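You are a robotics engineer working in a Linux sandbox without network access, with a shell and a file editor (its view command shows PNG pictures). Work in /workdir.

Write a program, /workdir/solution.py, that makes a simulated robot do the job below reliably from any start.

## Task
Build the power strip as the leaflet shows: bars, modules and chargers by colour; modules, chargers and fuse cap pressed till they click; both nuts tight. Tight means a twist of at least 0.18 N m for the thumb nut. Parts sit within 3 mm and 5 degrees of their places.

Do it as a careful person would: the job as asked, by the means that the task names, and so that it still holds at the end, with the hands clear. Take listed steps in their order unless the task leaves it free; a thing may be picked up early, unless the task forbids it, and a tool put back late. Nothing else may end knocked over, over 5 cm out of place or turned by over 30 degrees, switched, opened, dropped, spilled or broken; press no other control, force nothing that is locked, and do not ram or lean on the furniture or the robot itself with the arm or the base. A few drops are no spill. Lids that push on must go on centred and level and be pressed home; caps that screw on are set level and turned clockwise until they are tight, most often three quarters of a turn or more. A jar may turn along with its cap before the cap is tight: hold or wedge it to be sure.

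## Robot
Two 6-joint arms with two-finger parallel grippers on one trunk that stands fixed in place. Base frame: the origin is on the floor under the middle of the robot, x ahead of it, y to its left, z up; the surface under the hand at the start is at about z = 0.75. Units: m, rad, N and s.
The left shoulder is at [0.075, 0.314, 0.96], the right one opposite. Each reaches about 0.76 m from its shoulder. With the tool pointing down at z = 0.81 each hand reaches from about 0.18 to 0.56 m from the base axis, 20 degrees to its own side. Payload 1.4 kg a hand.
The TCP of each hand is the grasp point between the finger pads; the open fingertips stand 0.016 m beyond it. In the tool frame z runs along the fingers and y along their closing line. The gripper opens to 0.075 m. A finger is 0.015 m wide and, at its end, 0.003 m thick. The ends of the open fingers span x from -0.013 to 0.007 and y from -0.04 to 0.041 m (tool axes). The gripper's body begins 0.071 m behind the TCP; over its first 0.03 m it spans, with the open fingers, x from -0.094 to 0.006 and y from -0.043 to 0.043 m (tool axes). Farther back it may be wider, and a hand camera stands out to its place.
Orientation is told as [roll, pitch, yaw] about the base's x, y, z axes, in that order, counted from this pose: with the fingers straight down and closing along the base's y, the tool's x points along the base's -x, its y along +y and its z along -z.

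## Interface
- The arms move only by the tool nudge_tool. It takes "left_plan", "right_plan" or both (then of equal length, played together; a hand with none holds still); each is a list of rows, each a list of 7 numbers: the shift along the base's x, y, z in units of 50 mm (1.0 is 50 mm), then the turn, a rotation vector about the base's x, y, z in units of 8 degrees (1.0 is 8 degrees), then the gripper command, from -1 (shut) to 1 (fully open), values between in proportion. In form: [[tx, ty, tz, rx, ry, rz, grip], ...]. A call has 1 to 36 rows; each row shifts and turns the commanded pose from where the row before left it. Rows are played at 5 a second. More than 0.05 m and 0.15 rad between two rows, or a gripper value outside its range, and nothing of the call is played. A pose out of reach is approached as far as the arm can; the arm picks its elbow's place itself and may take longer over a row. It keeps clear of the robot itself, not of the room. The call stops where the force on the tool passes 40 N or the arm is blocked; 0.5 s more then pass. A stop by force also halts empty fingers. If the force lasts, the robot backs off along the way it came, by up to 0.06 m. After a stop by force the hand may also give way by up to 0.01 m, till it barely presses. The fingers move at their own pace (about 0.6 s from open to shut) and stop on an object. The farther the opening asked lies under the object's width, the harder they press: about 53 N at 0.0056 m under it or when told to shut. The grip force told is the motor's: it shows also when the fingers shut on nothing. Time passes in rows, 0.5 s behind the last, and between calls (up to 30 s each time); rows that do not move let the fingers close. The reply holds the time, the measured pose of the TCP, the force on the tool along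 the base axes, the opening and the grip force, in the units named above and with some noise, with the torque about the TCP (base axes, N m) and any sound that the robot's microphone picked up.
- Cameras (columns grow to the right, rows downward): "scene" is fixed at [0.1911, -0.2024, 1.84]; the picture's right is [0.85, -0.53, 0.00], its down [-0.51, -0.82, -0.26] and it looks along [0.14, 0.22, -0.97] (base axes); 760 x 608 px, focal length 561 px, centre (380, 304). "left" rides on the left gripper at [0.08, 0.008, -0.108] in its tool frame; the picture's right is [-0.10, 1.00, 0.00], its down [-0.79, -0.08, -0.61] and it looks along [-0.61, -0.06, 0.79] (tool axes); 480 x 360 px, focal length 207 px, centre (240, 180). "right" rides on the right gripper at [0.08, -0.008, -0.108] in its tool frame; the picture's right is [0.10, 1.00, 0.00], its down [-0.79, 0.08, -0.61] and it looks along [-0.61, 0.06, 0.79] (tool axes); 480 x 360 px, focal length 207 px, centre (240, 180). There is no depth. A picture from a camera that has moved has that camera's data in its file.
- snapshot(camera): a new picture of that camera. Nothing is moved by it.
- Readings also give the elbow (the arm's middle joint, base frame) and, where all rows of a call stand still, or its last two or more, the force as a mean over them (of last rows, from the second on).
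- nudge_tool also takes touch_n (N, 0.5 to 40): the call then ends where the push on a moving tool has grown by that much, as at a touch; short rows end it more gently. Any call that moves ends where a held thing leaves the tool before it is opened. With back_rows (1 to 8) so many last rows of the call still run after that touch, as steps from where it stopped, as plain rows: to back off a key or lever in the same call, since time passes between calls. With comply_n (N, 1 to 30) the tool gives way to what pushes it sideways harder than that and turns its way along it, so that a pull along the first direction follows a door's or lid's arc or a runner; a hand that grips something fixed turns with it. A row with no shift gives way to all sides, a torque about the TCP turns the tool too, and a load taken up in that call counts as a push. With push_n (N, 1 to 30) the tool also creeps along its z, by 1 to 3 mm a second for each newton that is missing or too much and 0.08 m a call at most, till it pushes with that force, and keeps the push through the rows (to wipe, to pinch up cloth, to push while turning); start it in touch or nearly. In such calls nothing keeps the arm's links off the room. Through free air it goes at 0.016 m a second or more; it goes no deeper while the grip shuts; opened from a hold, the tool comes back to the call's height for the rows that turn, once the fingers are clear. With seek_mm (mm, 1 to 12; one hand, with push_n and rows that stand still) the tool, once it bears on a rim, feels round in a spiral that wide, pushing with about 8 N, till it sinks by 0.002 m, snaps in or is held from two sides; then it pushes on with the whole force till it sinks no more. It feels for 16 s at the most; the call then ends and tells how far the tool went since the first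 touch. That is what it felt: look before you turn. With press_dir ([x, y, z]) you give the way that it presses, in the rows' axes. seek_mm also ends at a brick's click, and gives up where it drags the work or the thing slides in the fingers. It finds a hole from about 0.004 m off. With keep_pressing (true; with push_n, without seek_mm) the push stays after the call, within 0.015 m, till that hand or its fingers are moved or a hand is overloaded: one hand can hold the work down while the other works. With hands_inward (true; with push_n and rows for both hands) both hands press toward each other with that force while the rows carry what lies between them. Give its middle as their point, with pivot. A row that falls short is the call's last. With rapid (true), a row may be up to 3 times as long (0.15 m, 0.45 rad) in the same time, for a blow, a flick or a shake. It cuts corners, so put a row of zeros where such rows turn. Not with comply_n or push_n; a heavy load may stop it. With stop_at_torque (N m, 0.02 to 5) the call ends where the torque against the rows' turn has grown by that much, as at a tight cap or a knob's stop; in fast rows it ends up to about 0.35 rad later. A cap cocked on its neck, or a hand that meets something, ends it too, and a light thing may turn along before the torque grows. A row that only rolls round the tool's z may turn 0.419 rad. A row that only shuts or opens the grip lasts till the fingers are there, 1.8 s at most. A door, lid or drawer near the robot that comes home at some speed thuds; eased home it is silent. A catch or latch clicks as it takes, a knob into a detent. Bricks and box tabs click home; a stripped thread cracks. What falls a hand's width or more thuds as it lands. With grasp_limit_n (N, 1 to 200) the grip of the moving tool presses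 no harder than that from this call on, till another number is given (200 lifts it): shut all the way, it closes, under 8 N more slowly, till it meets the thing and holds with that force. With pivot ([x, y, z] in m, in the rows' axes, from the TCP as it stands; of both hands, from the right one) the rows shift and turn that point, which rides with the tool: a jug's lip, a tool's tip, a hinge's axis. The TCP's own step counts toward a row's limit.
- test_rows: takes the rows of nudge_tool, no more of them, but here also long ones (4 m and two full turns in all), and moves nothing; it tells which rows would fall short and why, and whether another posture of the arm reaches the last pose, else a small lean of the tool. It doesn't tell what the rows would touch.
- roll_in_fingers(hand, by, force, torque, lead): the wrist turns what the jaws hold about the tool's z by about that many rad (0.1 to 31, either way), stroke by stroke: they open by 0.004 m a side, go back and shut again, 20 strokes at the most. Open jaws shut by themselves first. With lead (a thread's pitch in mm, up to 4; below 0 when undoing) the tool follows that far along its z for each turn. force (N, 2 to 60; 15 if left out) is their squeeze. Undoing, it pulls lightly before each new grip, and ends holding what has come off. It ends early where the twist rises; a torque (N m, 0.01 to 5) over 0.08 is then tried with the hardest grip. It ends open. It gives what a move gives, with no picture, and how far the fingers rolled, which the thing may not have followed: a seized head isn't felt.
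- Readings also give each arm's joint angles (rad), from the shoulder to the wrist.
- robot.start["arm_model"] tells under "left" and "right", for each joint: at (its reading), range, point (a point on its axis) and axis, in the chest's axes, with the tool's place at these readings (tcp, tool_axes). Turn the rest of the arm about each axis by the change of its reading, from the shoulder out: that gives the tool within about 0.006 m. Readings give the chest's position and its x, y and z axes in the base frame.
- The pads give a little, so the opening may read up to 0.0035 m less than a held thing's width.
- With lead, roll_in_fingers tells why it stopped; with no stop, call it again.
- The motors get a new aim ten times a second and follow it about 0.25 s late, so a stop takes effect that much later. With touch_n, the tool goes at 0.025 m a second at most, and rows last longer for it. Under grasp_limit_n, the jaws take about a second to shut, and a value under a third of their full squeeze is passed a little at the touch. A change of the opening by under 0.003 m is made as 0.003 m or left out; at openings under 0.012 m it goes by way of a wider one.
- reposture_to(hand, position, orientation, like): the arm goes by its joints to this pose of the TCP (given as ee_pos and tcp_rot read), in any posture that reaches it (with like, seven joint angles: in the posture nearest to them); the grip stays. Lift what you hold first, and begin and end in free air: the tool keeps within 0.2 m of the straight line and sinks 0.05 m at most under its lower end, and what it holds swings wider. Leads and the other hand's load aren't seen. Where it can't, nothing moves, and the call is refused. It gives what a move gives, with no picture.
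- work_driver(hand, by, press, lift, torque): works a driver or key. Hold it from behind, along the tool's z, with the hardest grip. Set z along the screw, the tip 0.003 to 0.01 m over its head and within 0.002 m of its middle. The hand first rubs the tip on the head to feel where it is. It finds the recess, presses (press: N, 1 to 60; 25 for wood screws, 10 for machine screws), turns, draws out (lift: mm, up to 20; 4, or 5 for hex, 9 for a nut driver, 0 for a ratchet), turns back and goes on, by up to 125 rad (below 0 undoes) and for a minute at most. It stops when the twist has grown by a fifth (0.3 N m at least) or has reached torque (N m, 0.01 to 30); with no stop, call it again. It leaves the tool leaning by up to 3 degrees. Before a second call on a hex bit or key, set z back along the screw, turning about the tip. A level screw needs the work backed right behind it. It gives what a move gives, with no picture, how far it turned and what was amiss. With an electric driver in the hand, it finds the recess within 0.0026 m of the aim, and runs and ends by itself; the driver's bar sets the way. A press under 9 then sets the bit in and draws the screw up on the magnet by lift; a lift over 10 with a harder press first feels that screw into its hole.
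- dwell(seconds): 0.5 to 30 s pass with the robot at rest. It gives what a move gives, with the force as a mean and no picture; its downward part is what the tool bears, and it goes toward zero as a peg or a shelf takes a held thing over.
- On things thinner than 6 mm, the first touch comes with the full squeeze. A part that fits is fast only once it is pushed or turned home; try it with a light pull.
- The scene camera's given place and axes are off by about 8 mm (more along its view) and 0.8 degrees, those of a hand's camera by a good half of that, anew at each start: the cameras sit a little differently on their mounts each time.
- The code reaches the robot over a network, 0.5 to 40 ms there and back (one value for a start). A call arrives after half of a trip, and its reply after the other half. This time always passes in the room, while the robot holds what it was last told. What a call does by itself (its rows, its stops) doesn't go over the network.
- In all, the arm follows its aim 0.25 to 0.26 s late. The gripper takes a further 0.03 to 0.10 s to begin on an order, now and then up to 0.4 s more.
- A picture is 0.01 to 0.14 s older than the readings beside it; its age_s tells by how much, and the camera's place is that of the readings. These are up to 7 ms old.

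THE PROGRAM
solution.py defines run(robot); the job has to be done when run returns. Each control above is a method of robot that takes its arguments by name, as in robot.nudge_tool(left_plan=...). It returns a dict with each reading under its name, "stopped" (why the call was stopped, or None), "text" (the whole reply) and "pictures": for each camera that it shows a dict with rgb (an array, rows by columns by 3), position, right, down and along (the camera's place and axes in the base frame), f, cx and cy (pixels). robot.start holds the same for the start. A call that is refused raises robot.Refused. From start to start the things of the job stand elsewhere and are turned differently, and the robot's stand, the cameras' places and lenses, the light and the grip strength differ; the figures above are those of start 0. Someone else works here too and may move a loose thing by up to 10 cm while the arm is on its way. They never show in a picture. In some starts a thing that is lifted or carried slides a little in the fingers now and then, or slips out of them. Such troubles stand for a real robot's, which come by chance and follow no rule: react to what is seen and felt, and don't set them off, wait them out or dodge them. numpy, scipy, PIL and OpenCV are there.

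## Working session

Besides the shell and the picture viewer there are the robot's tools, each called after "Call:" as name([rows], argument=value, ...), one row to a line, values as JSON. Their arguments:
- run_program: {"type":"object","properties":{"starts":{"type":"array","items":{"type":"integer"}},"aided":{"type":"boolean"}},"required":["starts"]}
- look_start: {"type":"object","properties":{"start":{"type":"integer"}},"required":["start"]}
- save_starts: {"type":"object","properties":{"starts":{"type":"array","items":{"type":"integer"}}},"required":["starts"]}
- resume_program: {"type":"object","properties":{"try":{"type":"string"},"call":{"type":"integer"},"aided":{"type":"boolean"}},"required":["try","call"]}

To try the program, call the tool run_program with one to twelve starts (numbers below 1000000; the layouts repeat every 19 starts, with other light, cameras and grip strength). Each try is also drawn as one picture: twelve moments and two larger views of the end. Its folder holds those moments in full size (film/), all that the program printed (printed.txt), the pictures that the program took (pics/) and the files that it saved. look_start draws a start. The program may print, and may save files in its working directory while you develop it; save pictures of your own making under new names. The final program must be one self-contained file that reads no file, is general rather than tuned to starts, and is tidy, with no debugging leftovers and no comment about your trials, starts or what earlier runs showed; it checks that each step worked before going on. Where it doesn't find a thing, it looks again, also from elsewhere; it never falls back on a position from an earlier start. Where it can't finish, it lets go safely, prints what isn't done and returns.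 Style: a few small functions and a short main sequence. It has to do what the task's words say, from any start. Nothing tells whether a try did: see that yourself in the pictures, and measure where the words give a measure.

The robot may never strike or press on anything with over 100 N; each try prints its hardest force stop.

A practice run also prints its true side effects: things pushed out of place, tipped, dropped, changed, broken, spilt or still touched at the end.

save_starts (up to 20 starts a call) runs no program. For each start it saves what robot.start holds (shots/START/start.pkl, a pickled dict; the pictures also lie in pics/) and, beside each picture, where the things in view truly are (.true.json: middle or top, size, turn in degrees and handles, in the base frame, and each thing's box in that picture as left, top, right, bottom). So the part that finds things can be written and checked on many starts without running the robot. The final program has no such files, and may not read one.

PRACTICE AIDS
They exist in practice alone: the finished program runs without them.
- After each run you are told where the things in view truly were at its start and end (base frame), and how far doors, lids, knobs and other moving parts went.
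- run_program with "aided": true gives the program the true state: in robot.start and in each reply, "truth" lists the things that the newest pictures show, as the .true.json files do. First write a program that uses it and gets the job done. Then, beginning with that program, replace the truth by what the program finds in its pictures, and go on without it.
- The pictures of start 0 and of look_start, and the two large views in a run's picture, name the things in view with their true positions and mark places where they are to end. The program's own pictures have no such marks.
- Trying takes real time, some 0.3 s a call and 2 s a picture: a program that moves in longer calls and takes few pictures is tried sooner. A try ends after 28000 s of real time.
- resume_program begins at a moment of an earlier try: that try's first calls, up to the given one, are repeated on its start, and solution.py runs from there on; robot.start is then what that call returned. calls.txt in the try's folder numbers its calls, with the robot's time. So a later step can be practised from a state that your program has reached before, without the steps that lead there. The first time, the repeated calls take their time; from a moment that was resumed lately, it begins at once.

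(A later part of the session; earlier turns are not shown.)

View /workdir/v/a.png

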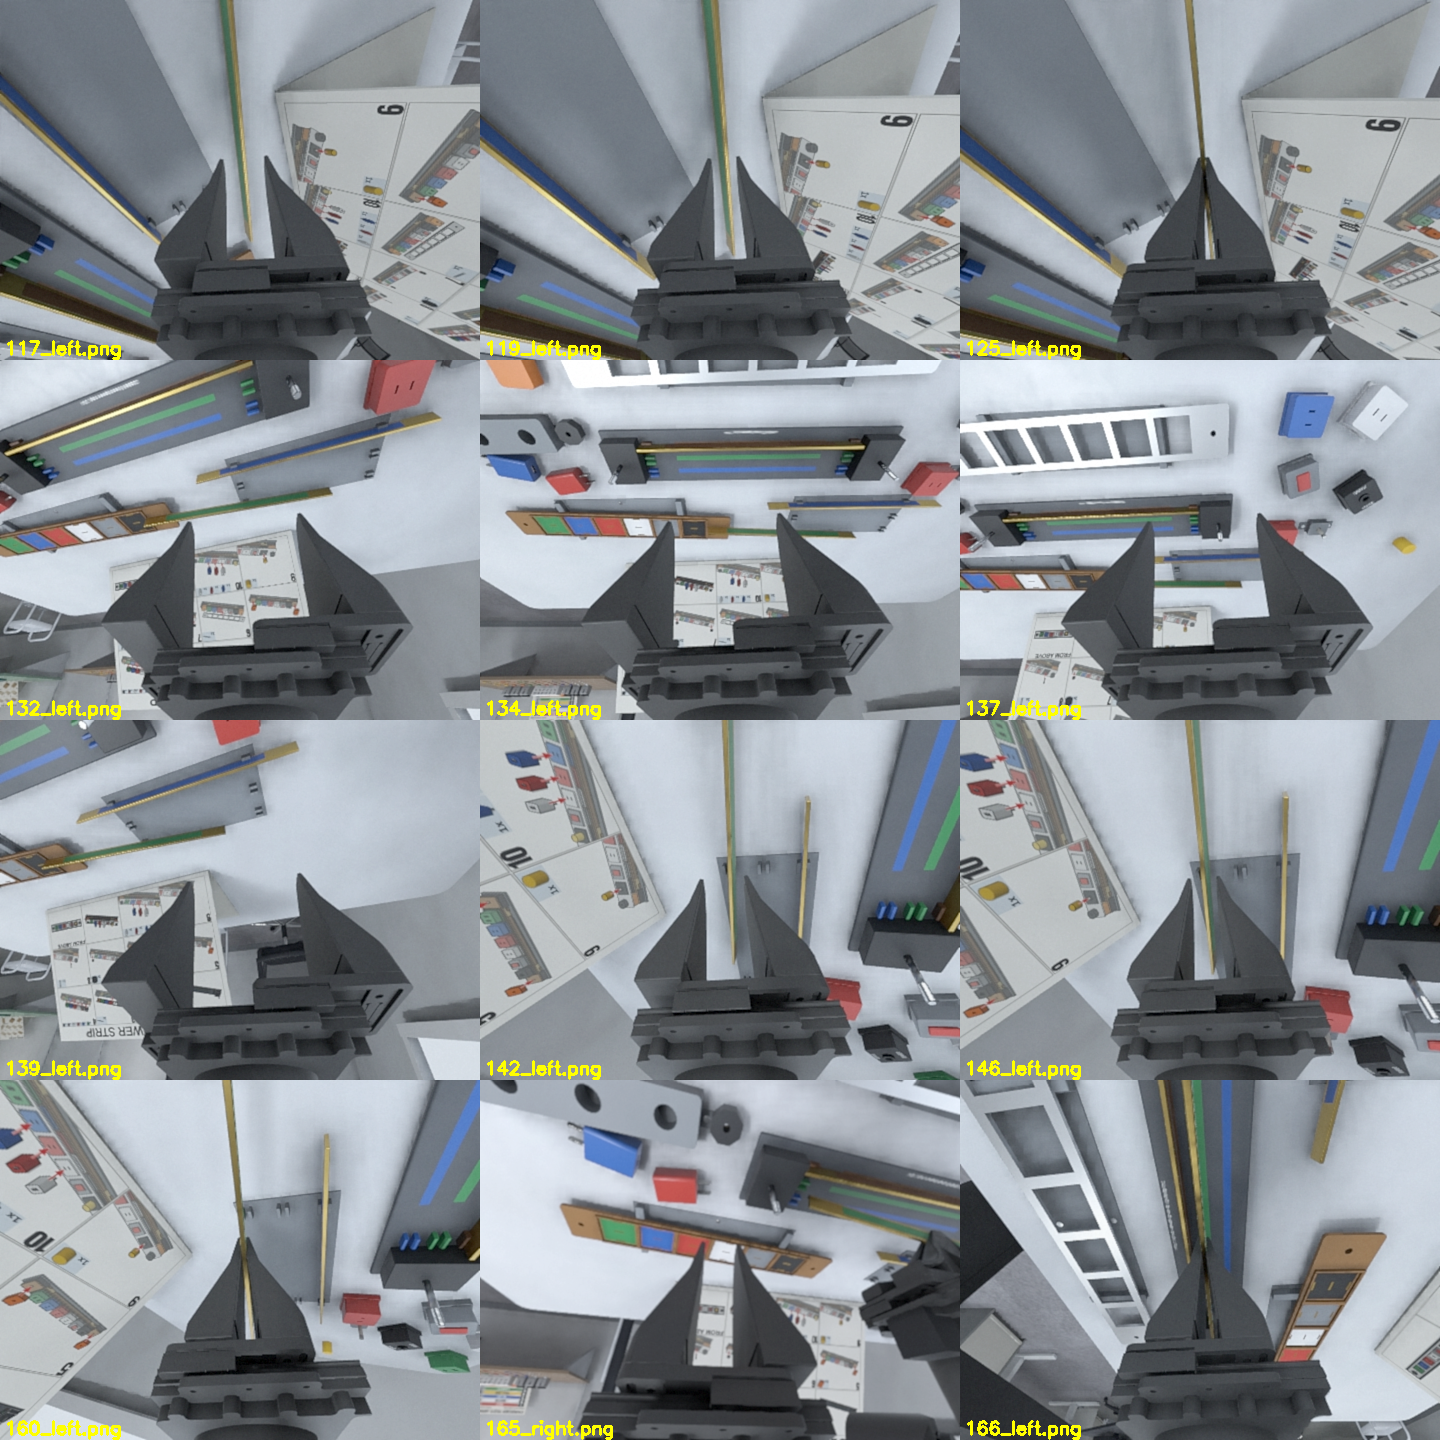

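Call:
run_program(starts=[279,280,281,282,283,284,285,286,287,288])

```text
start 279: the program ran to its end; ended at 1740 s after 1277 calls; force stops 0; side effects: none; picture: runs/067_start279/film.png
truly, at the start (base frame, m): strip chassis middle [0.388, -0.029, 0.784], turned -87.0 degrees; brown bus bar middle [0.496, 0.162, 0.761], turned -87.0 degrees; green bus bar middle [0.585, 0.119, 0.759], turned -95.0 degrees; blue bus bar middle [0.463, 0.16, 0.761], turned -87.0 degrees; module deck middle [0.512, -0.228, 0.766], turned -89.0 degrees; face plate middle [0.28, -0.027, 0.764], turned -88.0 degrees; end block middle [0.274, -0.348, 0.76], turned 143.0 degrees; end block middle [0.329, -0.432, 0.76], turned -175.0 degrees; cartridge fuse middle [0.398, 0.307, 0.769], turned -87.0 degrees; fuse module middle [0.317, 0.34, 0.766], turned -91.0 degrees; lamp module middle [0.324, 0.236, 0.765], turned -77.0 degrees; white socket module middle [0.223, 0.295, 0.764], turned -21.0 degrees; red socket module middle [0.402, 0.222, 0.764], turned -94.0 degrees; blue socket module middle [0.25, 0.225, 0.764], turned -78.0 degrees; usb module middle [0.253, 0.395, 0.764], turned -174.0 degrees; thumb nut middle [0.427, -0.391, 0.758], turned -132.0 degrees
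truly, at the end (base frame, m): strip chassis middle [0.387, -0.029, 0.784], turned -87.0 degrees; brown bus bar middle [0.369, -0.031, 0.767], turned -87.0 degrees; module deck middle [0.388, -0.029, 0.782], turned -87.0 degrees; face plate middle [0.387, -0.029, 0.805], turned -87.0 degrees; end block middle [0.379, 0.142, 0.793], turned -86.0 degrees; end block middle [0.396, -0.201, 0.793], turned -88.0 degrees; fuse module middle [0.381, 0.096, 0.799], turned -87.0 degrees; lamp module middle [0.384, 0.046, 0.799], turned -87.0 degrees; white socket module middle [0.386, -0.004, 0.797], turned -87.0 degrees; red socket module middle [0.389, -0.054, 0.797], turned -87.0 degrees; blue socket module middle [0.391, -0.104, 0.797], turned -87.0 degrees; usb module middle [0.394, -0.154, 0.797], turned 92.0 degrees; thumb nut middle [0.379, 0.143, 0.815], turned -80.0 degrees; thumb nut middle [0.396, -0.2, 0.815], turned -82.0 degrees; fuse cap middle [0.381, 0.096, 0.823], turned 171.0 degrees; white test charger middle [0.386, -0.004, 0.825], turned -88.0 degrees
Trouble: blue charger: it is not where it was
The power strip is built.

start 280: the program ran to its end; ended at 1696 s after 1201 calls; force stops 0; side effects: none; picture: runs/067_start280/film.png
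truly, at the start (base frame, m): strip chassis middle [0.438, -0.079, 0.784], turned -87.0 degrees; brown bus bar middle [0.546, 0.112, 0.761], turned -87.0 degrees; green bus bar middle [0.6, 0.087, 0.76], turned -95.0 degrees; blue bus bar middle [0.513, 0.11, 0.761], turned -87.0 degrees; module deck middle [0.582, -0.284, 0.766], turned -89.0 degrees; face plate middle [0.309, -0.13, 0.764], turned -86.0 degrees; end block middle [0.333, -0.42, 0.76], turned -42.0 degrees; end block middle [0.325, -0.551, 0.76], turned 32.0 degrees; cartridge fuse middle [0.448, 0.257, 0.769], turned -87.0 degrees; fuse module middle [0.306, 0.227, 0.766], turned -67.0 degrees; lamp module middle [0.385, 0.21, 0.765], turned -106.0 degrees; white socket module middle [0.292, 0.324, 0.764], turned 56.0 degrees; red socket module middle [0.452, 0.178, 0.764], turned 2.0 degrees; blue socket module middle [0.299, 0.116, 0.764], turned -112.0 degrees; usb module middle [0.42, 0.343, 0.764], turned -43.0 degrees; thumb nut middle [0.516, -0.558, 0.758], turned -10.0 degrees
truly, at the end (base frame, m): strip chassis middle [0.438, -0.079, 0.784], turned -87.0 degrees; brown bus bar middle [0.419, -0.081, 0.767], turned -87.0 degrees; module deck middle [0.438, -0.079, 0.782], turned -87.0 degrees; face plate middle [0.438, -0.078, 0.805], turned -87.0 degrees; end block middle [0.429, 0.093, 0.793], turned 94.0 degrees; end block middle [0.446, -0.25, 0.793], turned 93.0 degrees; fuse module middle [0.431, 0.046, 0.799], turned -87.0 degrees; lamp module middle [0.434, -0.004, 0.799], turned 93.0 degrees; white socket module middle [0.436, -0.054, 0.797], turned -88.0 degrees; red socket module middle [0.439, -0.104, 0.797], turned -88.0 degrees; blue socket module middle [0.441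, -0.154, 0.797], turned -87.0 degrees; usb module middle [0.444, -0.204, 0.797], turned -87.0 degrees; thumb nut middle [0.446, -0.251, 0.815], turned 95.0 degrees; thumb nut middle [0.429, 0.093, 0.815], turned 45.0 degrees; fuse cap middle [0.431, 0.046, 0.823], turned -61.0 degrees; white test charger middle [0.437, -0.054, 0.825], turned -87.0 degrees
The power strip is built.

start 281: the program ran to its end; ended at 1706 s after 1221 calls; force stops 0; side effects: none; picture: runs/067_start281/film.png
truly, at the start (base frame, m): strip chassis middle [0.382, 0.035, 0.784], turned -85.0 degrees; brown bus bar middle [0.496, 0.212, 0.761], turned -87.0 degrees; green bus bar middle [0.54, 0.209, 0.761], turned -94.0 degrees; blue bus bar middle [0.463, 0.21, 0.761], turned -87.0 degrees; module deck middle [0.522, -0.147, 0.766], turned -93.0 degrees; face plate middle [0.273, 0.015, 0.764], turned -87.0 degrees; end block middle [0.29, -0.279, 0.76], turned 171.0 degrees; end block middle [0.287, -0.4, 0.76], turned -129.0 degrees; cartridge fuse middle [0.398, 0.357, 0.769], turned -87.0 degrees; fuse module middle [0.332, 0.348, 0.766], turned -84.0 degrees; lamp module middle [0.343, 0.279, 0.765], turned -82.0 degrees; white socket module middle [0.237, 0.353, 0.764], turned 129.0 degrees; red socket module middle [0.407, 0.298, 0.764], turned -95.0 degrees; blue socket module middle [0.249, 0.25, 0.764], turned -110.0 degrees; usb module middle [0.425, 0.44, 0.764], turned -12.0 degrees; thumb nut middle [0.407, -0.448, 0.758], turned -169.0 degrees
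truly, at the end (base frame, m): strip chassis middle [0.382, 0.035, 0.784], turned -85.0 degrees; module deck middle [0.381, 0.034, 0.782], turned -85.0 degrees; face plate middle [0.381, 0.035, 0.805], turned -85.0 degrees; end block middle [0.367, 0.206, 0.793], turned -85.0 degrees; end block middle [0.395, -0.136, 0.793], turned -85.0 degrees; fuse module middle [0.37, 0.159, 0.799], turned -85.0 degrees; lamp module middle [0.375, 0.109, 0.799], turned -85.0 degrees; white socket module middle [0.379, 0.059, 0.797], turned -85.0 degrees; red socket module middle [0.383, 0.01, 0.797], turned -85.0 degrees; blue socket module middle [0.387, -0.04, 0.797], turned 95.0 degrees; usb module middle [0.391, -0.09, 0.797], turned -85.0 degrees; thumb nut middle [0.396, -0.136, 0.815], turned -151.0 degrees; thumb nut middle [0.367, 0.206, 0.815], turned 16.0 degrees; fuse cap middle [0.37, 0.159, 0.823], turned -98.0 degrees; white test charger middle [0.379, 0.059, 0.825], turned 95.0 degrees; red test charger middle [0.383, 0.009, 0.825], turned -84.0 degrees
The power strip is built.

start 282: the program ran to its end; ended at 1810 s after 1343 calls; force stops 0; side effects: none; picture: runs/067_start282/film.png
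truly, at the start (base frame, m): strip chassis middle [0.48, 0.046, 0.784], turned -87.0 degrees; brown bus bar middle [0.596, 0.262, 0.761], turned -87.0 degrees; green bus bar middle [0.629, 0.264, 0.761], turned -87.0 degrees; blue bus bar middle [0.563, 0.26, 0.761], turned -87.0 degrees; module deck middle [0.617, -0.132, 0.766], turned -87.0 degrees; face plate middle [0.373, 0.065, 0.764], turned -87.0 degrees; end block middle [0.367, -0.322, 0.76], turned 156.0 degrees; end block middle [0.367, -0.172, 0.76], turned -96.0 degrees; cartridge fuse middle [0.498, 0.407, 0.769], turned -87.0 degrees; fuse module middle [0.401, 0.388, 0.766], turned -90.0 degrees; lamp module middle [0.43, 0.3, 0.765], turned -89.0 degrees; white socket module middle [0.323, 0.412, 0.764], turned 2.0 degrees; red socket module middle [0.498, 0.316, 0.764], turned -75.0 degrees; blue socket module middle [0.317, 0.34, 0.764], turned -87.0 degrees; usb module middle [0.406, 0.49, 0.764], turned -85.0 degrees; thumb nut middle [0.619, -0.378, 0.758], turned -70.0 degrees
truly, at the end (base frame, m): strip chassis middle [0.48, 0.046, 0.784], turned -87.0 degrees; module deck middle [0.48, 0.045, 0.782], turned -88.0 degrees; face plate middle [0.48, 0.045, 0.805], turned -87.0 degrees; end block middle [0.487, -0.126, 0.793], turned -87.0 degrees; end block middle [0.472, 0.217, 0.793], turned -88.0 degrees; fuse module middle [0.474, 0.17, 0.799], turned -88.0 degrees; lamp module middle [0.477, 0.12, 0.799], turned 92.0 degrees; white socket module middle [0.479, 0.07, 0.797], turned -88.0 degrees; red socket module middle [0.481, 0.02, 0.797], turned -87.0 degrees; blue socket module middle [0.483, -0.03, 0.797], turned 93.0 degrees; usb module middle [0.485, -0.08, 0.797],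 turned 93.0 degrees; thumb nut middle [0.487, -0.126, 0.815], turned -69.0 degrees; thumb nut middle [0.472, 0.217, 0.815], turned -133.0 degrees; fuse cap middle [0.474, 0.17, 0.823], turned 148.0 degrees; white test charger middle [0.479, 0.069, 0.825], turned -87.0 degrees; red test charger middle [0.481, 0.021, 0.826], turned -87.0 degrees
The power strip is built.

start 283: the program ran to its end; ended at 1838 s after 1254 calls; force stops 1, the hardest at 40 N; side effects: none; picture: runs/067_start283/film.png
truly, at the start (base frame, m): strip chassis middle [0.388, -0.079, 0.784], turned -87.0 degrees; brown bus bar middle [0.496, 0.112, 0.761], turned -87.0 degrees; green bus bar middle [0.559, 0.079, 0.759], turned -94.0 degrees; blue bus bar middle [0.463, 0.11, 0.761], turned -87.0 degrees; module deck middle [0.516, -0.287, 0.766], turned -87.0 degrees; face plate middle [0.249, -0.086, 0.764], turned -84.0 degrees; end block middle [0.28, -0.406, 0.76], turned 104.0 degrees; end block middle [0.276, -0.544, 0.76], turned -1.0 degrees; cartridge fuse middle [0.398, 0.257, 0.769], turned -87.0 degrees; fuse module middle [0.44, 0.312, 0.766], turned 102.0 degrees; lamp module middle [0.328, 0.181, 0.765], turned -77.0 degrees; white socket module middle [0.224, 0.311, 0.764], turned 91.0 degrees; red socket module middle [0.395, 0.176, 0.764], turned -84.0 degrees; blue socket module middle [0.254, 0.187, 0.764], turned -97.0 degrees; usb module middle [0.25, 0.382, 0.764], turned 140.0 degrees; thumb nut middle [0.719, -0.216, 0.758], turned 177.0 degrees
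truly, at the end (base frame, m): strip chassis middle [0.388, -0.079, 0.784], turned -87.0 degrees; brown bus bar middle [0.369, -0.081, 0.767], turned -87.0 degrees; module deck middle [0.387, -0.078, 0.782], turned -87.0 degrees; face plate middle [0.388, -0.079, 0.805], turned -87.0 degrees; end block middle [0.378, 0.092, 0.793], turned -86.0 degrees; end block middle [0.397, -0.25, 0.793], turned 93.0 degrees; fuse module middle [0.381, 0.046, 0.799], turned 93.0 degrees; lamp module middle [0.384, -0.004, 0.799], turned -87.0 degrees; white socket module middle [0.386, -0.054, 0.797], turned 93.0 degrees; red socket module middle [0.389, -0.103, 0.797], turned -87.0 degrees; blue socket module middle [0.391, -0.153, 0.797], turned -87.0 degrees; usb module middle [0.394, -0.203, 0.797], turned -87.0 degrees; thumb nut middle [0.379, 0.093, 0.815], turned 176.0 degrees; thumb nut middle [0.396, -0.251, 0.815], turned -171.0 degrees; fuse cap middle [0.381, 0.046, 0.823], turned -167.0 degrees; white test charger middle [0.386, -0.054, 0.825], turned -87.0 degrees
Trouble: red module: it stands another way round
Trouble: red module: it is not held as it should be
Trouble: white charger: it is not where it was
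The power strip is built.

start 284: the program ran to its end; ended at 482 s after 282 calls; force stops 0; side effects: none; picture: runs/067_start284/film.png
truly, at the start (base frame, m): strip chassis middle [0.538, -0.029, 0.784], turned -87.0 degrees; brown bus bar middle [0.646, 0.162, 0.761], turned -87.0 degrees; green bus bar middle [0.711, 0.187, 0.759], turned -82.0 degrees; blue bus bar middle [0.613, 0.16, 0.761], turned -87.0 degrees; module deck middle [0.665, -0.227, 0.766], turned -93.0 degrees; face plate middle [0.414, -0.07, 0.764], turned -86.0 degrees; end block middle [0.399, -0.334, 0.76], turned -16.0 degrees; end block middle [0.407, -0.458, 0.76], turned 21.0 degrees; cartridge fuse middle [0.548, 0.307, 0.769], turned -87.0 degrees; fuse module middle [0.51, 0.358, 0.766], turned -109.0 degrees; lamp module middle [0.401, 0.243, 0.765], turned -86.0 degrees; white socket module middle [0.372, 0.32, 0.764], turned 121.0 degrees; red socket module middle [0.537, 0.217, 0.764], turned -2.0 degrees; blue socket module middle [0.377, 0.168, 0.764], turned -150.0 degrees; usb module middle [0.518, 0.463, 0.764], turned -156.0 degrees; thumb nut middle [0.574, -0.327, 0.758], turned -77.0 degrees
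truly, at the end (base frame, m): strip chassis middle [0.538, -0.029, 0.784], turned -87.0 degrees; brown bus bar middle [0.519, -0.031, 0.767], turned -87.0 degrees; green bus bar middle [0.665, 0.122, 0.753], turned -87.0 degrees; blue bus bar middle [0.556, -0.028, 0.767], turned -87.0 degrees; module deck middle [0.665, -0.227, 0.766], turned -93.0 degrees; face plate middle [0.414, -0.07, 0.764], turned -86.0 degrees; end block middle [0.399, -0.334, 0.76], turned -16.0 degrees; end block middle [0.407, -0.458, 0.76], turned 21.0 degrees; cartridge fuse middle [0.548, 0.307, 0.769], turned -87.0 degrees; fuse module middle [0.51, 0.358, 0.766], turned -109.0 degrees; lamp module middle [0.401, 0.243, 0.765], turned -86.0 degrees; white socket module middle [0.372, 0.32, 0.764], turned 121.0 degrees; red socket module middle [0.537, 0.217, 0.764], turned -2.0 degrees; blue socket module middle [0.377, 0.168, 0.764], turned -150.0 degrees; usb module middle [0.518, 0.463, 0.764], turned -156.0 degrees; thumb nut middle [0.574, -0.327, 0.758], turned -77.0 degrees
Trouble: green bar: the arm was stopped
Trouble: green bar: no hand can bring it to its place
Trouble: green bar: no hand can bring it to its place
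Trouble: green bar: no hand can bring it to its place
Trouble: green bar: no hand can bring it to its place
Trouble: green bar: no hand can bring it to its place
Trouble: green bar: no hand can bring it to its place
Trouble: green bar: no hand can bring it to its place
Trouble: green bar: no hand can bring it to its place
Trouble: green bar: no hand can bring it to its place
Not done: green bar, deck, black module, grey module, white module, red module, blue module, green module, end block, end block, face plate, thumb nut, thumb nut, fuse, fuse cap, white charger, red charger, blue charger

start 285: the program ran to its end; ended at 1677 s after 1235 calls; force stops 0; side effects: none; picture: runs/067_start285/film.png
truly, at the start (base frame, m): strip chassis middle [0.388, 0.122, 0.784], turned -87.0 degrees; brown bus bar middle [0.576, 0.296, 0.759], turned -89.0 degrees; green bus bar middle [0.529, 0.314, 0.761], turned -87.0 degrees; blue bus bar middle [0.463, 0.31, 0.761], turned -87.0 degrees; module deck middle [0.517, -0.082, 0.766], turned -87.0 degrees; face plate middle [0.284, 0.111, 0.764], turned -86.0 degrees; end block middle [0.284, -0.13, 0.76], turned -94.0 degrees; end block middle [0.309, -0.353, 0.76], turned -137.0 degrees; cartridge fuse middle [0.398, 0.457, 0.769], turned -87.0 degrees; fuse module middle [0.312, 0.491, 0.766], turned -101.0 degrees; lamp module middle [0.322, 0.386, 0.765], turned -96.0 degrees; white socket module middle [0.217, 0.502, 0.764], turned 0.0 degrees; red socket module middle [0.403, 0.379, 0.764], turned -71.0 degrees; blue socket module middle [0.247, 0.415, 0.764], turned 38.0 degrees; usb module middle [0.317, 0.575, 0.764], turned 4.0 degrees; thumb nut middle [0.26, -0.281, 0.758],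 turned 48.0 degrees
truly, at the end (base frame, m): strip chassis middle [0.388, 0.122, 0.784], turned -87.0 degrees; module deck middle [0.388, 0.121, 0.782], turned -87.0 degrees; face plate middle [0.388, 0.121, 0.805], turned -87.0 degrees; end block middle [0.378, 0.294, 0.793], turned -87.0 degrees; end block middle [0.396, -0.05, 0.793], turned -87.0 degrees; fuse module middle [0.381, 0.246, 0.799], turned -87.0 degrees; lamp module middle [0.384, 0.196, 0.799], turned 93.0 degrees; white socket module middle [0.387, 0.146, 0.797], turned -87.0 degrees; red socket module middle [0.389, 0.096, 0.797], turned -87.0 degrees; blue socket module middle [0.392, 0.046, 0.797], turned -87.0 degrees; usb module middle [0.395, -0.003, 0.797], turned -87.0 degrees; thumb nut middle [0.397, -0.05, 0.815], turned 27.0 degrees; thumb nut middle [0.378, 0.294, 0.815], turned -5.0 degrees; fuse cap middle [0.381, 0.246, 0.823], turned -141.0 degrees; white test charger middle [0.387, 0.146, 0.826], turned -87.0 degrees; red test charger middle [0.389, 0.096, 0.825], turned -86.0 degrees
The power strip is built.

start 286: the program ran to its end; ended at 1839 s after 1355 calls; force stops 0; side effects: none; picture: runs/067_start286/film.png
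truly, at the start (base frame, m): strip chassis middle [0.538, -0.029, 0.784], turned -87.0 degrees; brown bus bar middle [0.646, 0.162, 0.761], turned -87.0 degrees; green bus bar middle [0.679, 0.164, 0.761], turned -87.0 degrees; blue bus bar middle [0.613, 0.16, 0.761], turned -87.0 degrees; module deck middle [0.669, -0.192, 0.766], turned -91.0 degrees; face plate middle [0.398, -0.034, 0.764], turned -84.0 degrees; end block middle [0.415, -0.278, 0.76], turned 153.0 degrees; end block middle [0.659, -0.435, 0.76], turned -161.0 degrees; cartridge fuse middle [0.548, 0.307, 0.769], turned -87.0 degrees; fuse module middle [0.436, 0.306, 0.766], turned -79.0 degrees; lamp module middle [0.477, 0.236, 0.765], turned -167.0 degrees; white socket module middle [0.453, 0.374, 0.764], turned -83.0 degrees; red socket module middle [0.546, 0.254, 0.764], turned -78.0 degrees; blue socket module middle [0.385, 0.213, 0.764], turned -64.0 degrees; usb module middle [0.531, 0.388, 0.764], turned -131.0 degrees; thumb nut middle [0.573, -0.317, 0.758], turned -107.0 degrees
truly, at the end (base frame, m): strip chassis middle [0.537, -0.029, 0.784], turned -87.0 degrees; brown bus bar middle [0.518, -0.031, 0.767], turned -87.0 degrees; module deck middle [0.536, -0.029, 0.782], turned -87.0 degrees; face plate middle [0.536, -0.028, 0.805], turned 93.0 degrees; end block middle [0.527, 0.143, 0.793], turned 93.0 degrees; end block middle [0.545, -0.201, 0.793], turned -88.0 degrees; fuse module middle [0.53, 0.096, 0.799], turned -87.0 degrees; lamp module middle [0.532, 0.046, 0.799], turned 93.0 degrees; white socket module middle [0.535, -0.004, 0.797], turned 93.0 degrees; red socket module middle [0.538, -0.054, 0.797], turned -87.0 degrees; blue socket module middle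 [0.54, -0.104, 0.797], turned -87.0 degrees; usb module middle [0.543, -0.153, 0.797], turned -87.0 degrees; thumb nut middle [0.528, 0.143, 0.815], turned -49.0 degrees; thumb nut middle [0.546, -0.2, 0.815], turned -124.0 degrees; fuse cap middle [0.53, 0.096, 0.823], turned 178.0 degrees; white test charger middle [0.535, -0.004, 0.825], turned -87.0 degrees
The power strip is built.

start 287: the program ran to its end; ended at 1722 s after 1277 calls; force stops 0; side effects: none; picture: runs/067_start287/film.png
truly, at the start (base frame, m): strip chassis middle [0.388, -0.029, 0.784], turned -87.0 degrees; brown bus bar middle [0.496, 0.162, 0.761], turned -87.0 degrees; green bus bar middle [0.529, 0.164, 0.761], turned -87.0 degrees; blue bus bar middle [0.463, 0.16, 0.761], turned -87.0 degrees; module deck middle [0.541, -0.195, 0.766], turned -94.0 degrees; face plate middle [0.253, -0.08, 0.764], turned -82.0 degrees; end block middle [0.358, -0.256, 0.761], turned -93.0 degrees; end block middle [0.331, -0.453, 0.76], turned 4.0 degrees; cartridge fuse middle [0.398, 0.307, 0.769], turned -87.0 degrees; fuse module middle [0.246, 0.267, 0.766], turned -74.0 degrees; lamp module middle [0.314, 0.272, 0.765], turned -81.0 degrees; white socket module middle [0.227, 0.366, 0.764], turned 22.0 degrees; red socket module middle [0.399, 0.227, 0.764], turned -87.0 degrees; blue socket module middle [0.248, 0.178, 0.764], turned 59.0 degrees; usb module middle [0.414, 0.467, 0.764], turned 73.0 degrees; thumb nut middle [0.296, -0.369, 0.758], turned -33.0 degrees
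truly, at the end (base frame, m): strip chassis middle [0.388, -0.029, 0.784], turned -87.0 degrees; brown bus bar middle [0.369, -0.031, 0.767], turned -87.0 degrees; module deck middle [0.388, -0.028, 0.782], turned -87.0 degrees; face plate middle [0.388, -0.028, 0.805], turned -87.0 degrees; end block middle [0.379, 0.142, 0.793], turned -87.0 degrees; end block middle [0.396, -0.2, 0.793], turned 93.0 degrees; fuse module middle [0.382, 0.096, 0.799], turned -87.0 degrees; lamp module middle [0.384, 0.046, 0.799], turned -87.0 degrees; white socket module middle [0.387, -0.003, 0.797], turned -87.0 degrees; red socket module middle [0.389, -0.053, 0.797], turned -87.0 degrees; blue socket module middle [0.392, -0.103, 0.797], turned -87.0 degrees; usb module middle [0.394, -0.153, 0.797], turned -87.0 degrees; thumb nut middle [0.396, -0.201, 0.815], turned 12.0 degrees; thumb nut middle [0.379, 0.143, 0.815], turned -127.0 degrees; fuse cap middle [0.382, 0.096, 0.823], turned 170.0 degrees; white test charger middle [0.387, -0.004, 0.825], turned -87.0 degrees
Trouble: green module: it is not where it was
The power strip is built.

start 288: the program ran to its end; ended at 1742 s after 1208 calls; force stops 0; side effects: none; picture: runs/067_start288/film.png
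truly, at the start (base frame, m): strip chassis middle [0.438, 0.021, 0.784], turned -87.0 degrees; brown bus bar middle [0.546, 0.212, 0.761], turned -87.0 degrees; green bus bar middle [0.61, 0.211, 0.751], turned -87.0 degrees; blue bus bar middle [0.513, 0.21, 0.761], turned -87.0 degrees; module deck middle [0.567, -0.182, 0.766], turned -87.0 degrees; face plate middle [0.303, 0.011, 0.764], turned -85.0 degrees; end block middle [0.323, -0.413, 0.76], turned -152.0 degrees; end block middle [0.485, -0.289, 0.76], turned -168.0 degrees; cartridge fuse middle [0.448, 0.357, 0.769], turned -87.0 degrees; fuse module middle [0.372, 0.393, 0.766], turned -97.0 degrees; lamp module middle [0.371, 0.267, 0.765], turned -87.0 degrees; white socket module middle [0.275, 0.397, 0.764], turned 56.0 degrees; red socket module middle [0.443, 0.289, 0.764], turned -91.0 degrees; blue socket module middle [0.3, 0.26, 0.764], turned -51.0 degrees; usb module middle [0.449, 0.505, 0.764], turned 151.0 degrees; thumb nut middle [0.349, -0.251, 0.758], turned 94.0 degrees
truly, at the end (base frame, m): strip chassis middle [0.438, 0.021, 0.784], turned -87.0 degrees; module deck middle [0.439, 0.02, 0.782], turned -87.0 degrees; face plate middle [0.439, 0.02, 0.805], turned -87.0 degrees; end block middle [0.447, -0.15, 0.793], turned -87.0 degrees; end block middle [0.429, 0.193, 0.793], turned 93.0 degrees; fuse module middle [0.432, 0.145, 0.799], turned -87.0 degrees; lamp module middle [0.435, 0.095, 0.799], turned -87.0 degrees; white socket module middle [0.437, 0.045, 0.797], turned -87.0 degrees; red socket module middle [0.44, -0.005, 0.797], turned -87.0 degrees; blue socket module middle [0.442, -0.055, 0.797], turned -87.0 degrees; usb module middle [0.445, -0.105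, 0.797], turned 93.0 degrees; thumb nut middle [0.429, 0.193, 0.815], turned 115.0 degrees; thumb nut middle [0.448, -0.151, 0.815], turned 160.0 degrees; fuse cap middle [0.432, 0.145, 0.823], turned 63.0 degrees; white test charger middle [0.437, 0.045, 0.825], turned -87.0 degrees; red test charger middle [0.44, -0.005, 0.825], turned -86.0 degrees
Trouble: end block: it is not where it was
The power strip is built.
```

```bash
cd /workdir; ls runs/067_start284/pics/*.png | xargs -n1 basename | sort -n | sed 's/.png//' | tr '\n' ' ' | cut -c300-2600; df -h . | tail -1; du -sh runs/06* | sort -h | tail -3
```

```text
ght 089_left 090_right 092_left 093_right 095_left 096_right 098_left 099_right 102_left 103_right 105_left 106_right 108_left 109_right 111_left 112_right 114_left 115_right 117_left 118_right 121_left 122_right 124_left 125_right 127_left 128_right 132_left 133_right 137_left 138_right 141_left 146_left 153_left 161_right 165_left 167_left 169_left 172_left 174_left 179_left 183_right 184_left 185_left 186_right 188_left 189_right 191_left 192_right 194_left 195_right 197_left 198_right 200_left 201_right 203_left 204_right 206_left 207_right 210_left 211_right 213_left 214_right 216_left 217_right 219_left 220_right 224_left 225_right 228_left 229_right 233_right 236_left 239_left 241_left 244_right 248_left 250_left 252_left 256_right 259_left 261_left 264_left 267_right 271_left 273_left 275_left 278_right 282_left 284_left 286_left 290_right 293_left 295_left 297_left 301_right 304_left 306_left 308_left 310_left 312_left 315_left 317_left 
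/dev/vda        252G   34G   48G  41% /
510M	runs/063_start235
530M	runs/063_start236
530M	runs/065_start260
```

View /workdir/runs/067_start284/film.png

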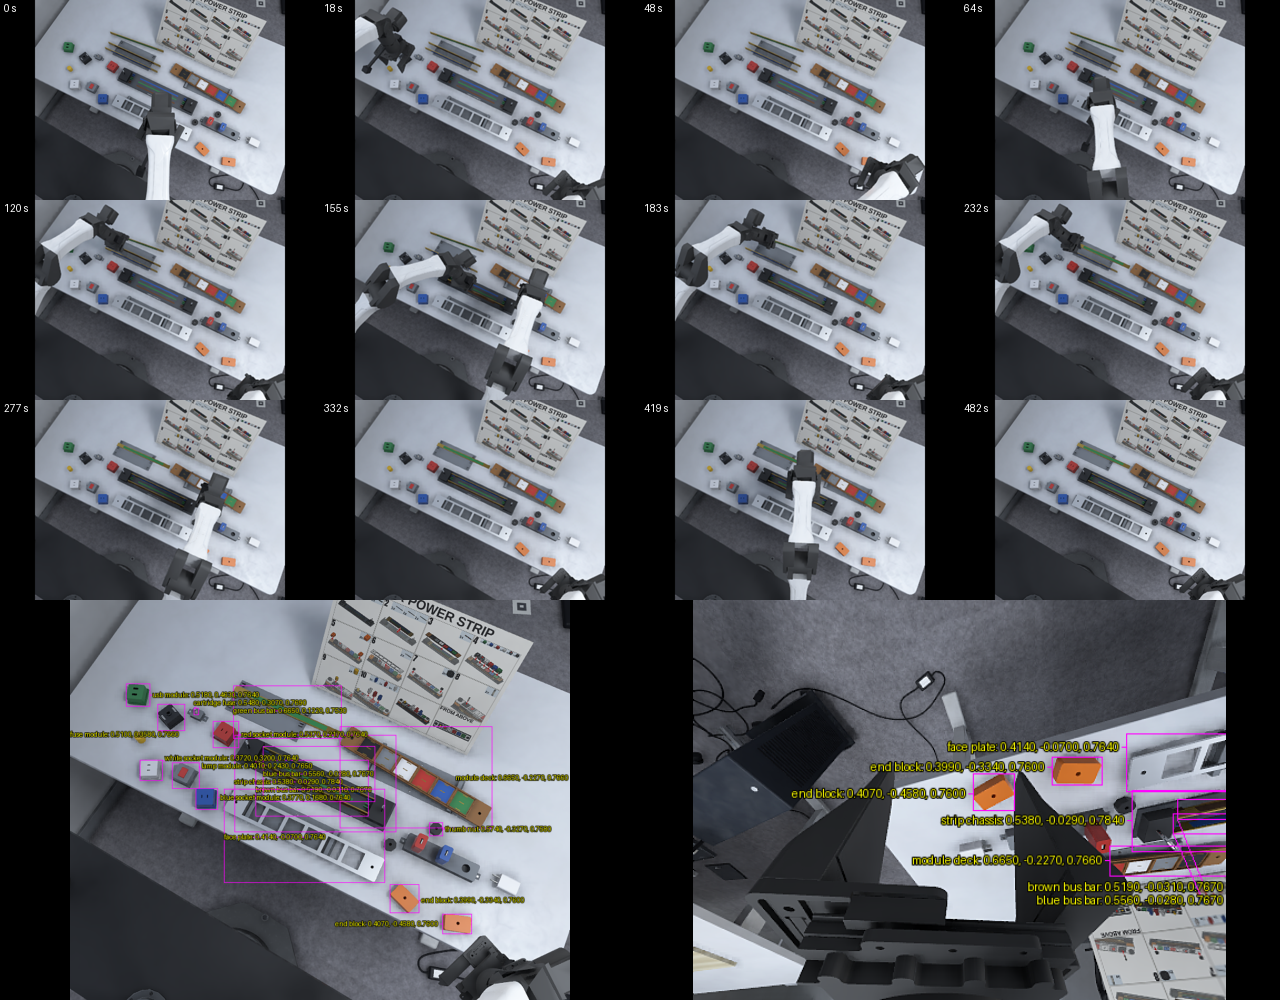

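```bash
cd /workdir && cat src/i_plan.py
```

```text
# ---------------------------------------------------------------- planning

def box_points(low, high, spacing):
    points = np.stack(np.meshgrid(*[np.linspace(a, b, int((b - a) / spacing) + 2) for a, b in zip(low, high)]), -1)
    return points[((points == low) | (points == high)).any(-1)] * MM


def finger_points():
    rows = [[z] + [np.interp(z, FINGER_LEVELS[:, 0], column) for column in FINGER_LEVELS.T[1:]] for z in np.arange(16, -66, -4.5)]
    return np.array([(x, side * y, z) for z, far, close, *faces in rows for y in faces for side in ENDS
                     for x in np.linspace(far, close, int((close - far) / 6) + 2)]) * MM


# The robot's chest, with as much of the space under it as a hand rises when it lifts a part.
CHEST_LOW, CHEST_HIGH = np.array([(-0.163, -0.45, 0.78), (0.163, 0.45, 0.88)])
SIGHT_LINE = np.linspace((80, 0, -108), (0, 0, 16), 16) * MM
FINGER_POINTS = finger_points()
BULK_POINTS = np.vstack([box_points((-94, -46, -101), (6, 46, -69), 13), box_points((-80, -36, -210), (-8, 36, -101), 25),
                         box_points((-94, -43, -66), (-80, 43, -54), 15),
                         apply(shifted(80, 0, -108) @ turned(Y, -37.6), box_points((-22, -31, -30), (7, 31, 2), 13))])


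def fingers_at(opening):
    return FINGER_POINTS + np.sign(FINGER_POINTS) * Y * opening / 2


def body_room(places):
    """How far these points stay from the robot's chest and shoulders."""
    chest = np.maximum(CHEST_LOW - places, places - CHEST_HIGH).max(1).min()
    return min(chest, size(np.abs(places[:, :2]) - (0.06, 0.3)).min() - 0.055)


def overhang(places):
    """How far these points have to move ahead to be well in front of the robot's chest."""
    return ((CHEST_HIGH[0] + 0.025 - places[..., 0]) * (np.abs(places) < CHEST_HIGH + 0.02).all(-1)).max(-1)


class Relief:
    """The heights of all known things over the table, in cells of a millimetre."""

    def __init__(self, world, without=()):
        heights = np.full((900, 1500), TABLE, np.float32)
        solids = [apply(part.where(), solid) for part in world.parts if part not in without for solid in part.shape.solids]
        solids += [apply(part.homes[0], STAND) for part in world.parts if part.fitted and part.kind in ("deck", "plate")]
        for solid in sorted(solids, key=lambda solid: solid[:, 2].max()):
            cv2.fillConvexPoly(heights, cv2.convexHull(self.cells(solid)[:, ::-1].copy()), solid[:, 2].max())
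        self.heights = {0: heights}

    def cells(self, points):
        return np.clip((points[..., :2] - GRID[0, 0]) / MM + 0.5, 0, [899, 1499]).astype(np.int32)

    def room(self, poses, points, margin):
        """How high the points stay, at each pose, over whatever lies within the margin (mm) of them."""
        if margin not in self.heights:
            around = cv2.getStructuringElement(cv2.MORPH_ELLIPSE, (2 * margin + 1,) * 2)
            self.heights[margin] = cv2.dilate(self.heights[0], around)
        if len(poses) > 500:
            return np.concatenate([self.room(half, points, margin) for half in np.array_split(poses, 2)])
        places = apply_each(poses, points)
        cells = self.cells(places)
        return (places[..., 2] - self.heights[margin][cells[..., 0], cells[..., 1]]).min(1)


# How each kind is gripped: the closing line as a turn of the part's y, the width, the middle of the pads and a cost.
HOLDS = {
    "bar": [(np.eye(4), 3, (0, 0, z), cost) for z, cost in ((3, 0), (5, 1), (7, 2.5))]
    + [(turned(X, -90), 18, (0, y, 0), cost) for y, cost in ((3, -0.9), (5.5, -0.5), (7.5, 0.5), (8.5, 1.5), (9.5, 2.5))],
    "deck": [(np.eye(4), 56, (0, 0, z), cost) for z, cost in ((2, 0), (5, 1))]
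    + [(turned(Z, 90), 5, (0, y, z), 2 * z - 22 + abs(y) / 20) for y in (-10, 0, 10) for z in (14, 15.5)],
    "plate": [(np.eye(4), 58, (0, 0, z), cost) for z, cost in ((2, 0), (5, 1), (9, 20))]
    + [(turned(Z, 90), 8.7, (0, 0, z), cost) for z, cost in ((4, 3), (7, 12), (9, 20))],
    "module": [(turned(Z, yaw), 40, (0, 0, z), cost) for yaw in (0, 90) for z, cost in ((22, 0), (25, 1))],
    "block": [(turned(Z, yaw), width, (0, 0, z), cost) for yaw, width in ((0, 56), (90, 34)) for z, cost in ((13, 0), (16, 0.5))],
    "nut": [(turned(Z, 11.25 * k), (28.6, 28, 26.4, 28)[k % 4], (0, 0, z), cost + (3, 4, 0, 4)[k % 4])
            for k in range(16) for z, cost in ((12, 0), (15, 0.5), (19, 3))],
    "fuse": [(turned(Z, yaw), 6.3, (0, 0, 29), 0) for yaw in range(0, 180, 20)]
    + [(np.eye(4), 6.3, (-x, 0, 31), x) for x in (6, 7, 8)],
    "cap": [(turned(Z, yaw), 20.3, (0, 0, z), cost) for yaw in range(0, 180, 15) for z, cost in ((16, 0), (21, 1))],
    "charger": [(turned(Z, yaw), width, (x, 0, z), abs(z - 28) / 8 + abs(x) / 4) for yaw, width in ((0, 33), (90, 22))
                for z in (10, 19, 28, 37) for x in ((0,) if yaw else (-8, -4, 0, 4, 8))]
    + [(turned(X, 90), 44, (x, 0, 22), 4) for x in (-13, 13)]}
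# The holds for parts that have to be turned upright; the last of each kind only serves to free a wedged part.
FALLEN_HOLDS = {
    "module": [(turned(Z, yaw), 44, (0, 0, z), cost) for yaw in (0, 90) for z, cost in ((8, 0), (4, 1))]
    + [(turned(X, 90), 30, (0, 0, 15), 0)],
    "block": [(turned(Z, yaw), width, (0, 0, 10), 0) for yaw, width in ((0, 56), (90, 34))]
    + [(turned(X, 90), 20, (0, 0, 10), 0)],
    "nut": [(turned(Z, yaw), 26.4, (0, 0, z), 0) for yaw in np.arange(22.5, 180, 45) for z in (5, 11)]
    + [(turned(X, 90), 17, (0, 0, 8.5), 0)],
    "cap": [(turned(Z, yaw), 20.3, (0, 0, z), 0) for yaw in range(0, 180, 10) for z in (9, 15)]
    + [(turned(X, 90), 24, (0, 0, 12), 0)]}
PAD, BAR_HEIGHT = shifted(0, 0, 8), 18 * MM
# How much wider than a part the fingers may open, each with the room (mm) that they then need.
GAPES = ((14 * MM, 4), (9 * MM, 2), (5 * MM, 1))


class Grasps:
    """All ways to hold a part: the tool's pose in its frame, the width between the fingers, and a cost.

    A bar taken with the hand leaning sideways tips to lie flat between the pads, so it is then held otherwise than taken."""

    def __init__(self, part, alongs=None):
        alongs = alongs or {"bar": range(-64, 65, 32), "plate": (-50, 0, 50)}.get(part.kind, (0,))
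        bar_rolls = range(-10, 11) if part.tipped() else range(-42, 43, 3)
        rolls = {"bar": bar_rolls, "deck": range(-9, 10, 3), "plate": (-6, 0, 6)}.get(part.kind, (0,))
        all_round = part.kind == "charger" or tilt(part.where()) > 35
        pitches = range(-42, 43, 6) if part.long else range(-175, 181, 5) if all_round else range(-42, 61, 3)
        shorts = {"nut": (0, 5), "cap": (0, 5), "module": (0, -10)}.get(part.kind, (0,))
        holds = (FALLEN_HOLDS if part.fallen() else HOLDS)[part.kind]
        hands, rows = np.array([turned(Y, -pitch) @ DOWN @ inv(PAD) for pitch in pitches]), []
        for (line, width, middle, cost), along, flip, roll, short in product(holds, alongs, (0, 180), rolls, shorts):
            pads = shifted(along) @ shifted(*middle) @ line @ turned(Z, flip) @ shifted(-short)
            pinch = shifted(z=(1 - middle[2]) / 2 * (width == 3))
            taken = pads @ pinch @ turned(X, roll) @ inv(pinch) @ hands
            cost += abs(along) * (1 + cost) / 25 + 1.5 * abs(short) + abs(roll) * (3 if width == 18 else 0.5)
            rows += zip(taken, pads @ hands if width == 3 else taken, repeat(width * MM), cost + np.abs(pitches) * (width == 18))
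        self.taken, self.held, self.widths, self.costs = map(np.array, zip(*rows))


def raised(poses, height):
    poses = np.array(poses)
    poses[..., 2, 3] += height
    return poses


def reach_costs(arm, hands, lift=0.045, spare=False):
    """The cost of working at each of these tool poses; infinite beyond the arm's reach.

    Spare reach lets a hand follow a bar that swings."""
    q, above = arm.joints_for(hands), arm.joints_for(raised(hands, lift))
    room = np.minimum(joint_room(q), joint_room(above))
    lean, stretch = np.arccos(np.clip(-hands[..., 2, 2], -1, 1)), np.maximum(45 * DEG - q[..., 2], 0)
    cost = (lean / (30 * DEG)) ** 2 + 2 * np.maximum(1 - room / (20 * DEG), 0) ** 2 + 0.1 * q[..., 5] ** 2
    cost += (stretch / (6 * DEG)) ** 2 + spare * np.interp(q[..., 2], [45 * DEG, 60 * DEG], [1.5, 0])
    return np.where((room > 2 * DEG) & (lean < 62 * DEG) & (q[..., 0] * arm.side > -1.15) & (q[..., 1] > 0), cost, np.inf)


def crowd_costs(relief, hands, widths):
    """The cost of the open hand's nearness to other things; infinite where it would touch them."""
    costs = np.interp(relief.room(hands, BULK_POINTS, 7), [0, 5 * MM, 18 * MM], [18, 3, 0], np.inf)
    for width in np.unique(widths):
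        chosen = np.flatnonzero((widths == width) & np.isfinite(costs))
        clear = [relief.room(hands[chosen], fingers_at(width + extra), margin) > 0.7 * MM for extra, margin in GAPES]
        costs[chosen] += np.select(clear, [0, 0.5, 2], np.inf)
        for index in chosen[hands[chosen, 0, 3] < 0.35]:
            room = body_room(apply(hands[index], np.vstack([fingers_at(width + 0.014), BULK_POINTS])))
            costs[index] += np.interp(room, [2 * MM, 14 * MM, 28 * MM], [40, 8, 0], np.inf)
            costs[index] += 100 * overhang(apply(hands[index], SIGHT_LINE))
    return costs


def hand_costs(arms, relief, hands, width, lift=0.0):
    """For each arm, the cost of having the hand at each of these poses."""
    costs = np.array([reach_costs(arm, hands, lift) for arm in arms])
    open_ = np.isfinite(costs).any(0)
    costs[:, open_] += crowd_costs(relief, hands[open_], np.full(open_.sum(), width))
    return costs


def cheapest_way(world, part, grasps, goals, stops):
    """The cheapest chain of carries from where a part lies to a goal, by way of the stops.

    Gives its first carry: the arm, the grasp, and the number of the goal or stop at which it ends."""
    places, relief = np.array([part.where(), *goals, *stops]), Relief(world, [part])
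    holds = [grasps.taken] + [grasps.held] * (len(places) - 1)
    needs = [(1, 0.015)] + [(2, 0.045, part.kind == "bar" and not part.tipped())] * len(goals) + [(1, 0.03)] * len(stops)
    costs = np.array([[weight * reach_costs(arm, place @ hold, *need) + (np.inf if arm.held else grasps.costs / 2)
                       for arm in world.arms] for place, hold, (weight, *need) in zip(places, holds, needs)], np.float32)
    costs[0] += 5 * sum(size((places[0] @ grasps.taken - failed)[:, :3, :3]).max(1) < 0.25 for failed in part.failed)
    checked = set()
    while True:
        reached, carries = np.r_[0, np.full(len(places) - 1, np.inf)], {0: []}
        for _ in range(3):
            taken = reached[:, None, None] + costs
            total = (taken.min(0) + costs).reshape(len(places), -1) + 3 * (1 + len(part.homes))
            for end in np.flatnonzero(total.min(1) < reached):
                arm, grasp = divmod(total[end].argmin(), len(grasps.held))
                start = taken[:, arm, grasp].argmin()
                reached[end], carries[end] = total[end].min(), carries[start] + [(arm, grasp, end)]
        goal = 1 + reached[1:1 + len(goals)].argmin()
        if goal not in carries:
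            if part.parent not in world.arms:
                part.stuck += 1
                world.forget(part)
            raise Trouble("no hand can bring it to its place")
        fresh = {0, *[end for _, _, end in carries[goal]]} - checked
        if not fresh:
            arm, grasp, end = carries[goal][0]
            note("way", part.name, reached[goal], [(int(a), int(g), int(e)) for a, g, e in carries[goal]], len(goals), len(checked))  #D
            return world.arms[arm], (grasps.taken[grasp], grasps.held[grasp], grasps.widths[grasp]), end - 1
        for index in fresh:
            open_ = np.flatnonzero(np.isfinite(costs[index]).any(0))
            costs[index][:, open_] += crowd_costs(relief, places[index] @ holds[index][open_], grasps.widths[open_])
        checked |= fresh


def route(world, arm, T):
    """Readings along the lowest way to a tool pose that passes clear over everything, and in front of the robot's chest."""
    relief, goal = Relief(world, [arm.held]), arm.joints_for(T)
    load = [apply(arm.held.local, arm.held.shape.points[::5])] if arm.held else []
    points = np.vstack([fingers_at(max(arm.width, arm.opening))[::3], BULK_POINTS, *load])
    count = int(np.abs((goal - arm.q) * [2, 2, 2, 1.3, 1.3, 1]).max() / (0.08 if arm.held else 0.12)) + 1
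    level = np.array([arm.where(q) for q in np.linspace(arm.q, goal, count + 1)])
    level[:, 0, 3] += overhang(apply_each(level, points))
    needed = np.maximum((0.035 if arm.held and arm.held.long else 0.018) - relief.room(level, points, 18), 0)
    lifts = np.minimum(np.maximum.accumulate(needed), np.maximum.accumulate(needed[::-1])[::-1])
    poses = np.array([arm.where(), level[0], *raised(level, lifts), level[-1], arm.where(goal)])
    joints = arm.joints_for(poses[1:][np.abs(np.diff(poses, axis=0)).max((1, 2)) > 2 * MM][:-1])
    joints[:, 3:] = np.clip(joints, JOINT_LOW + 0.02, JOINT_HIGH - 0.02)[:, 3:]
    note("route", arm.name, count, lifts.max(), relief.room(np.array([arm.where(q) for q in [*joints, goal]]), points, 4).min())  #D
    return [*joints, goal]
```

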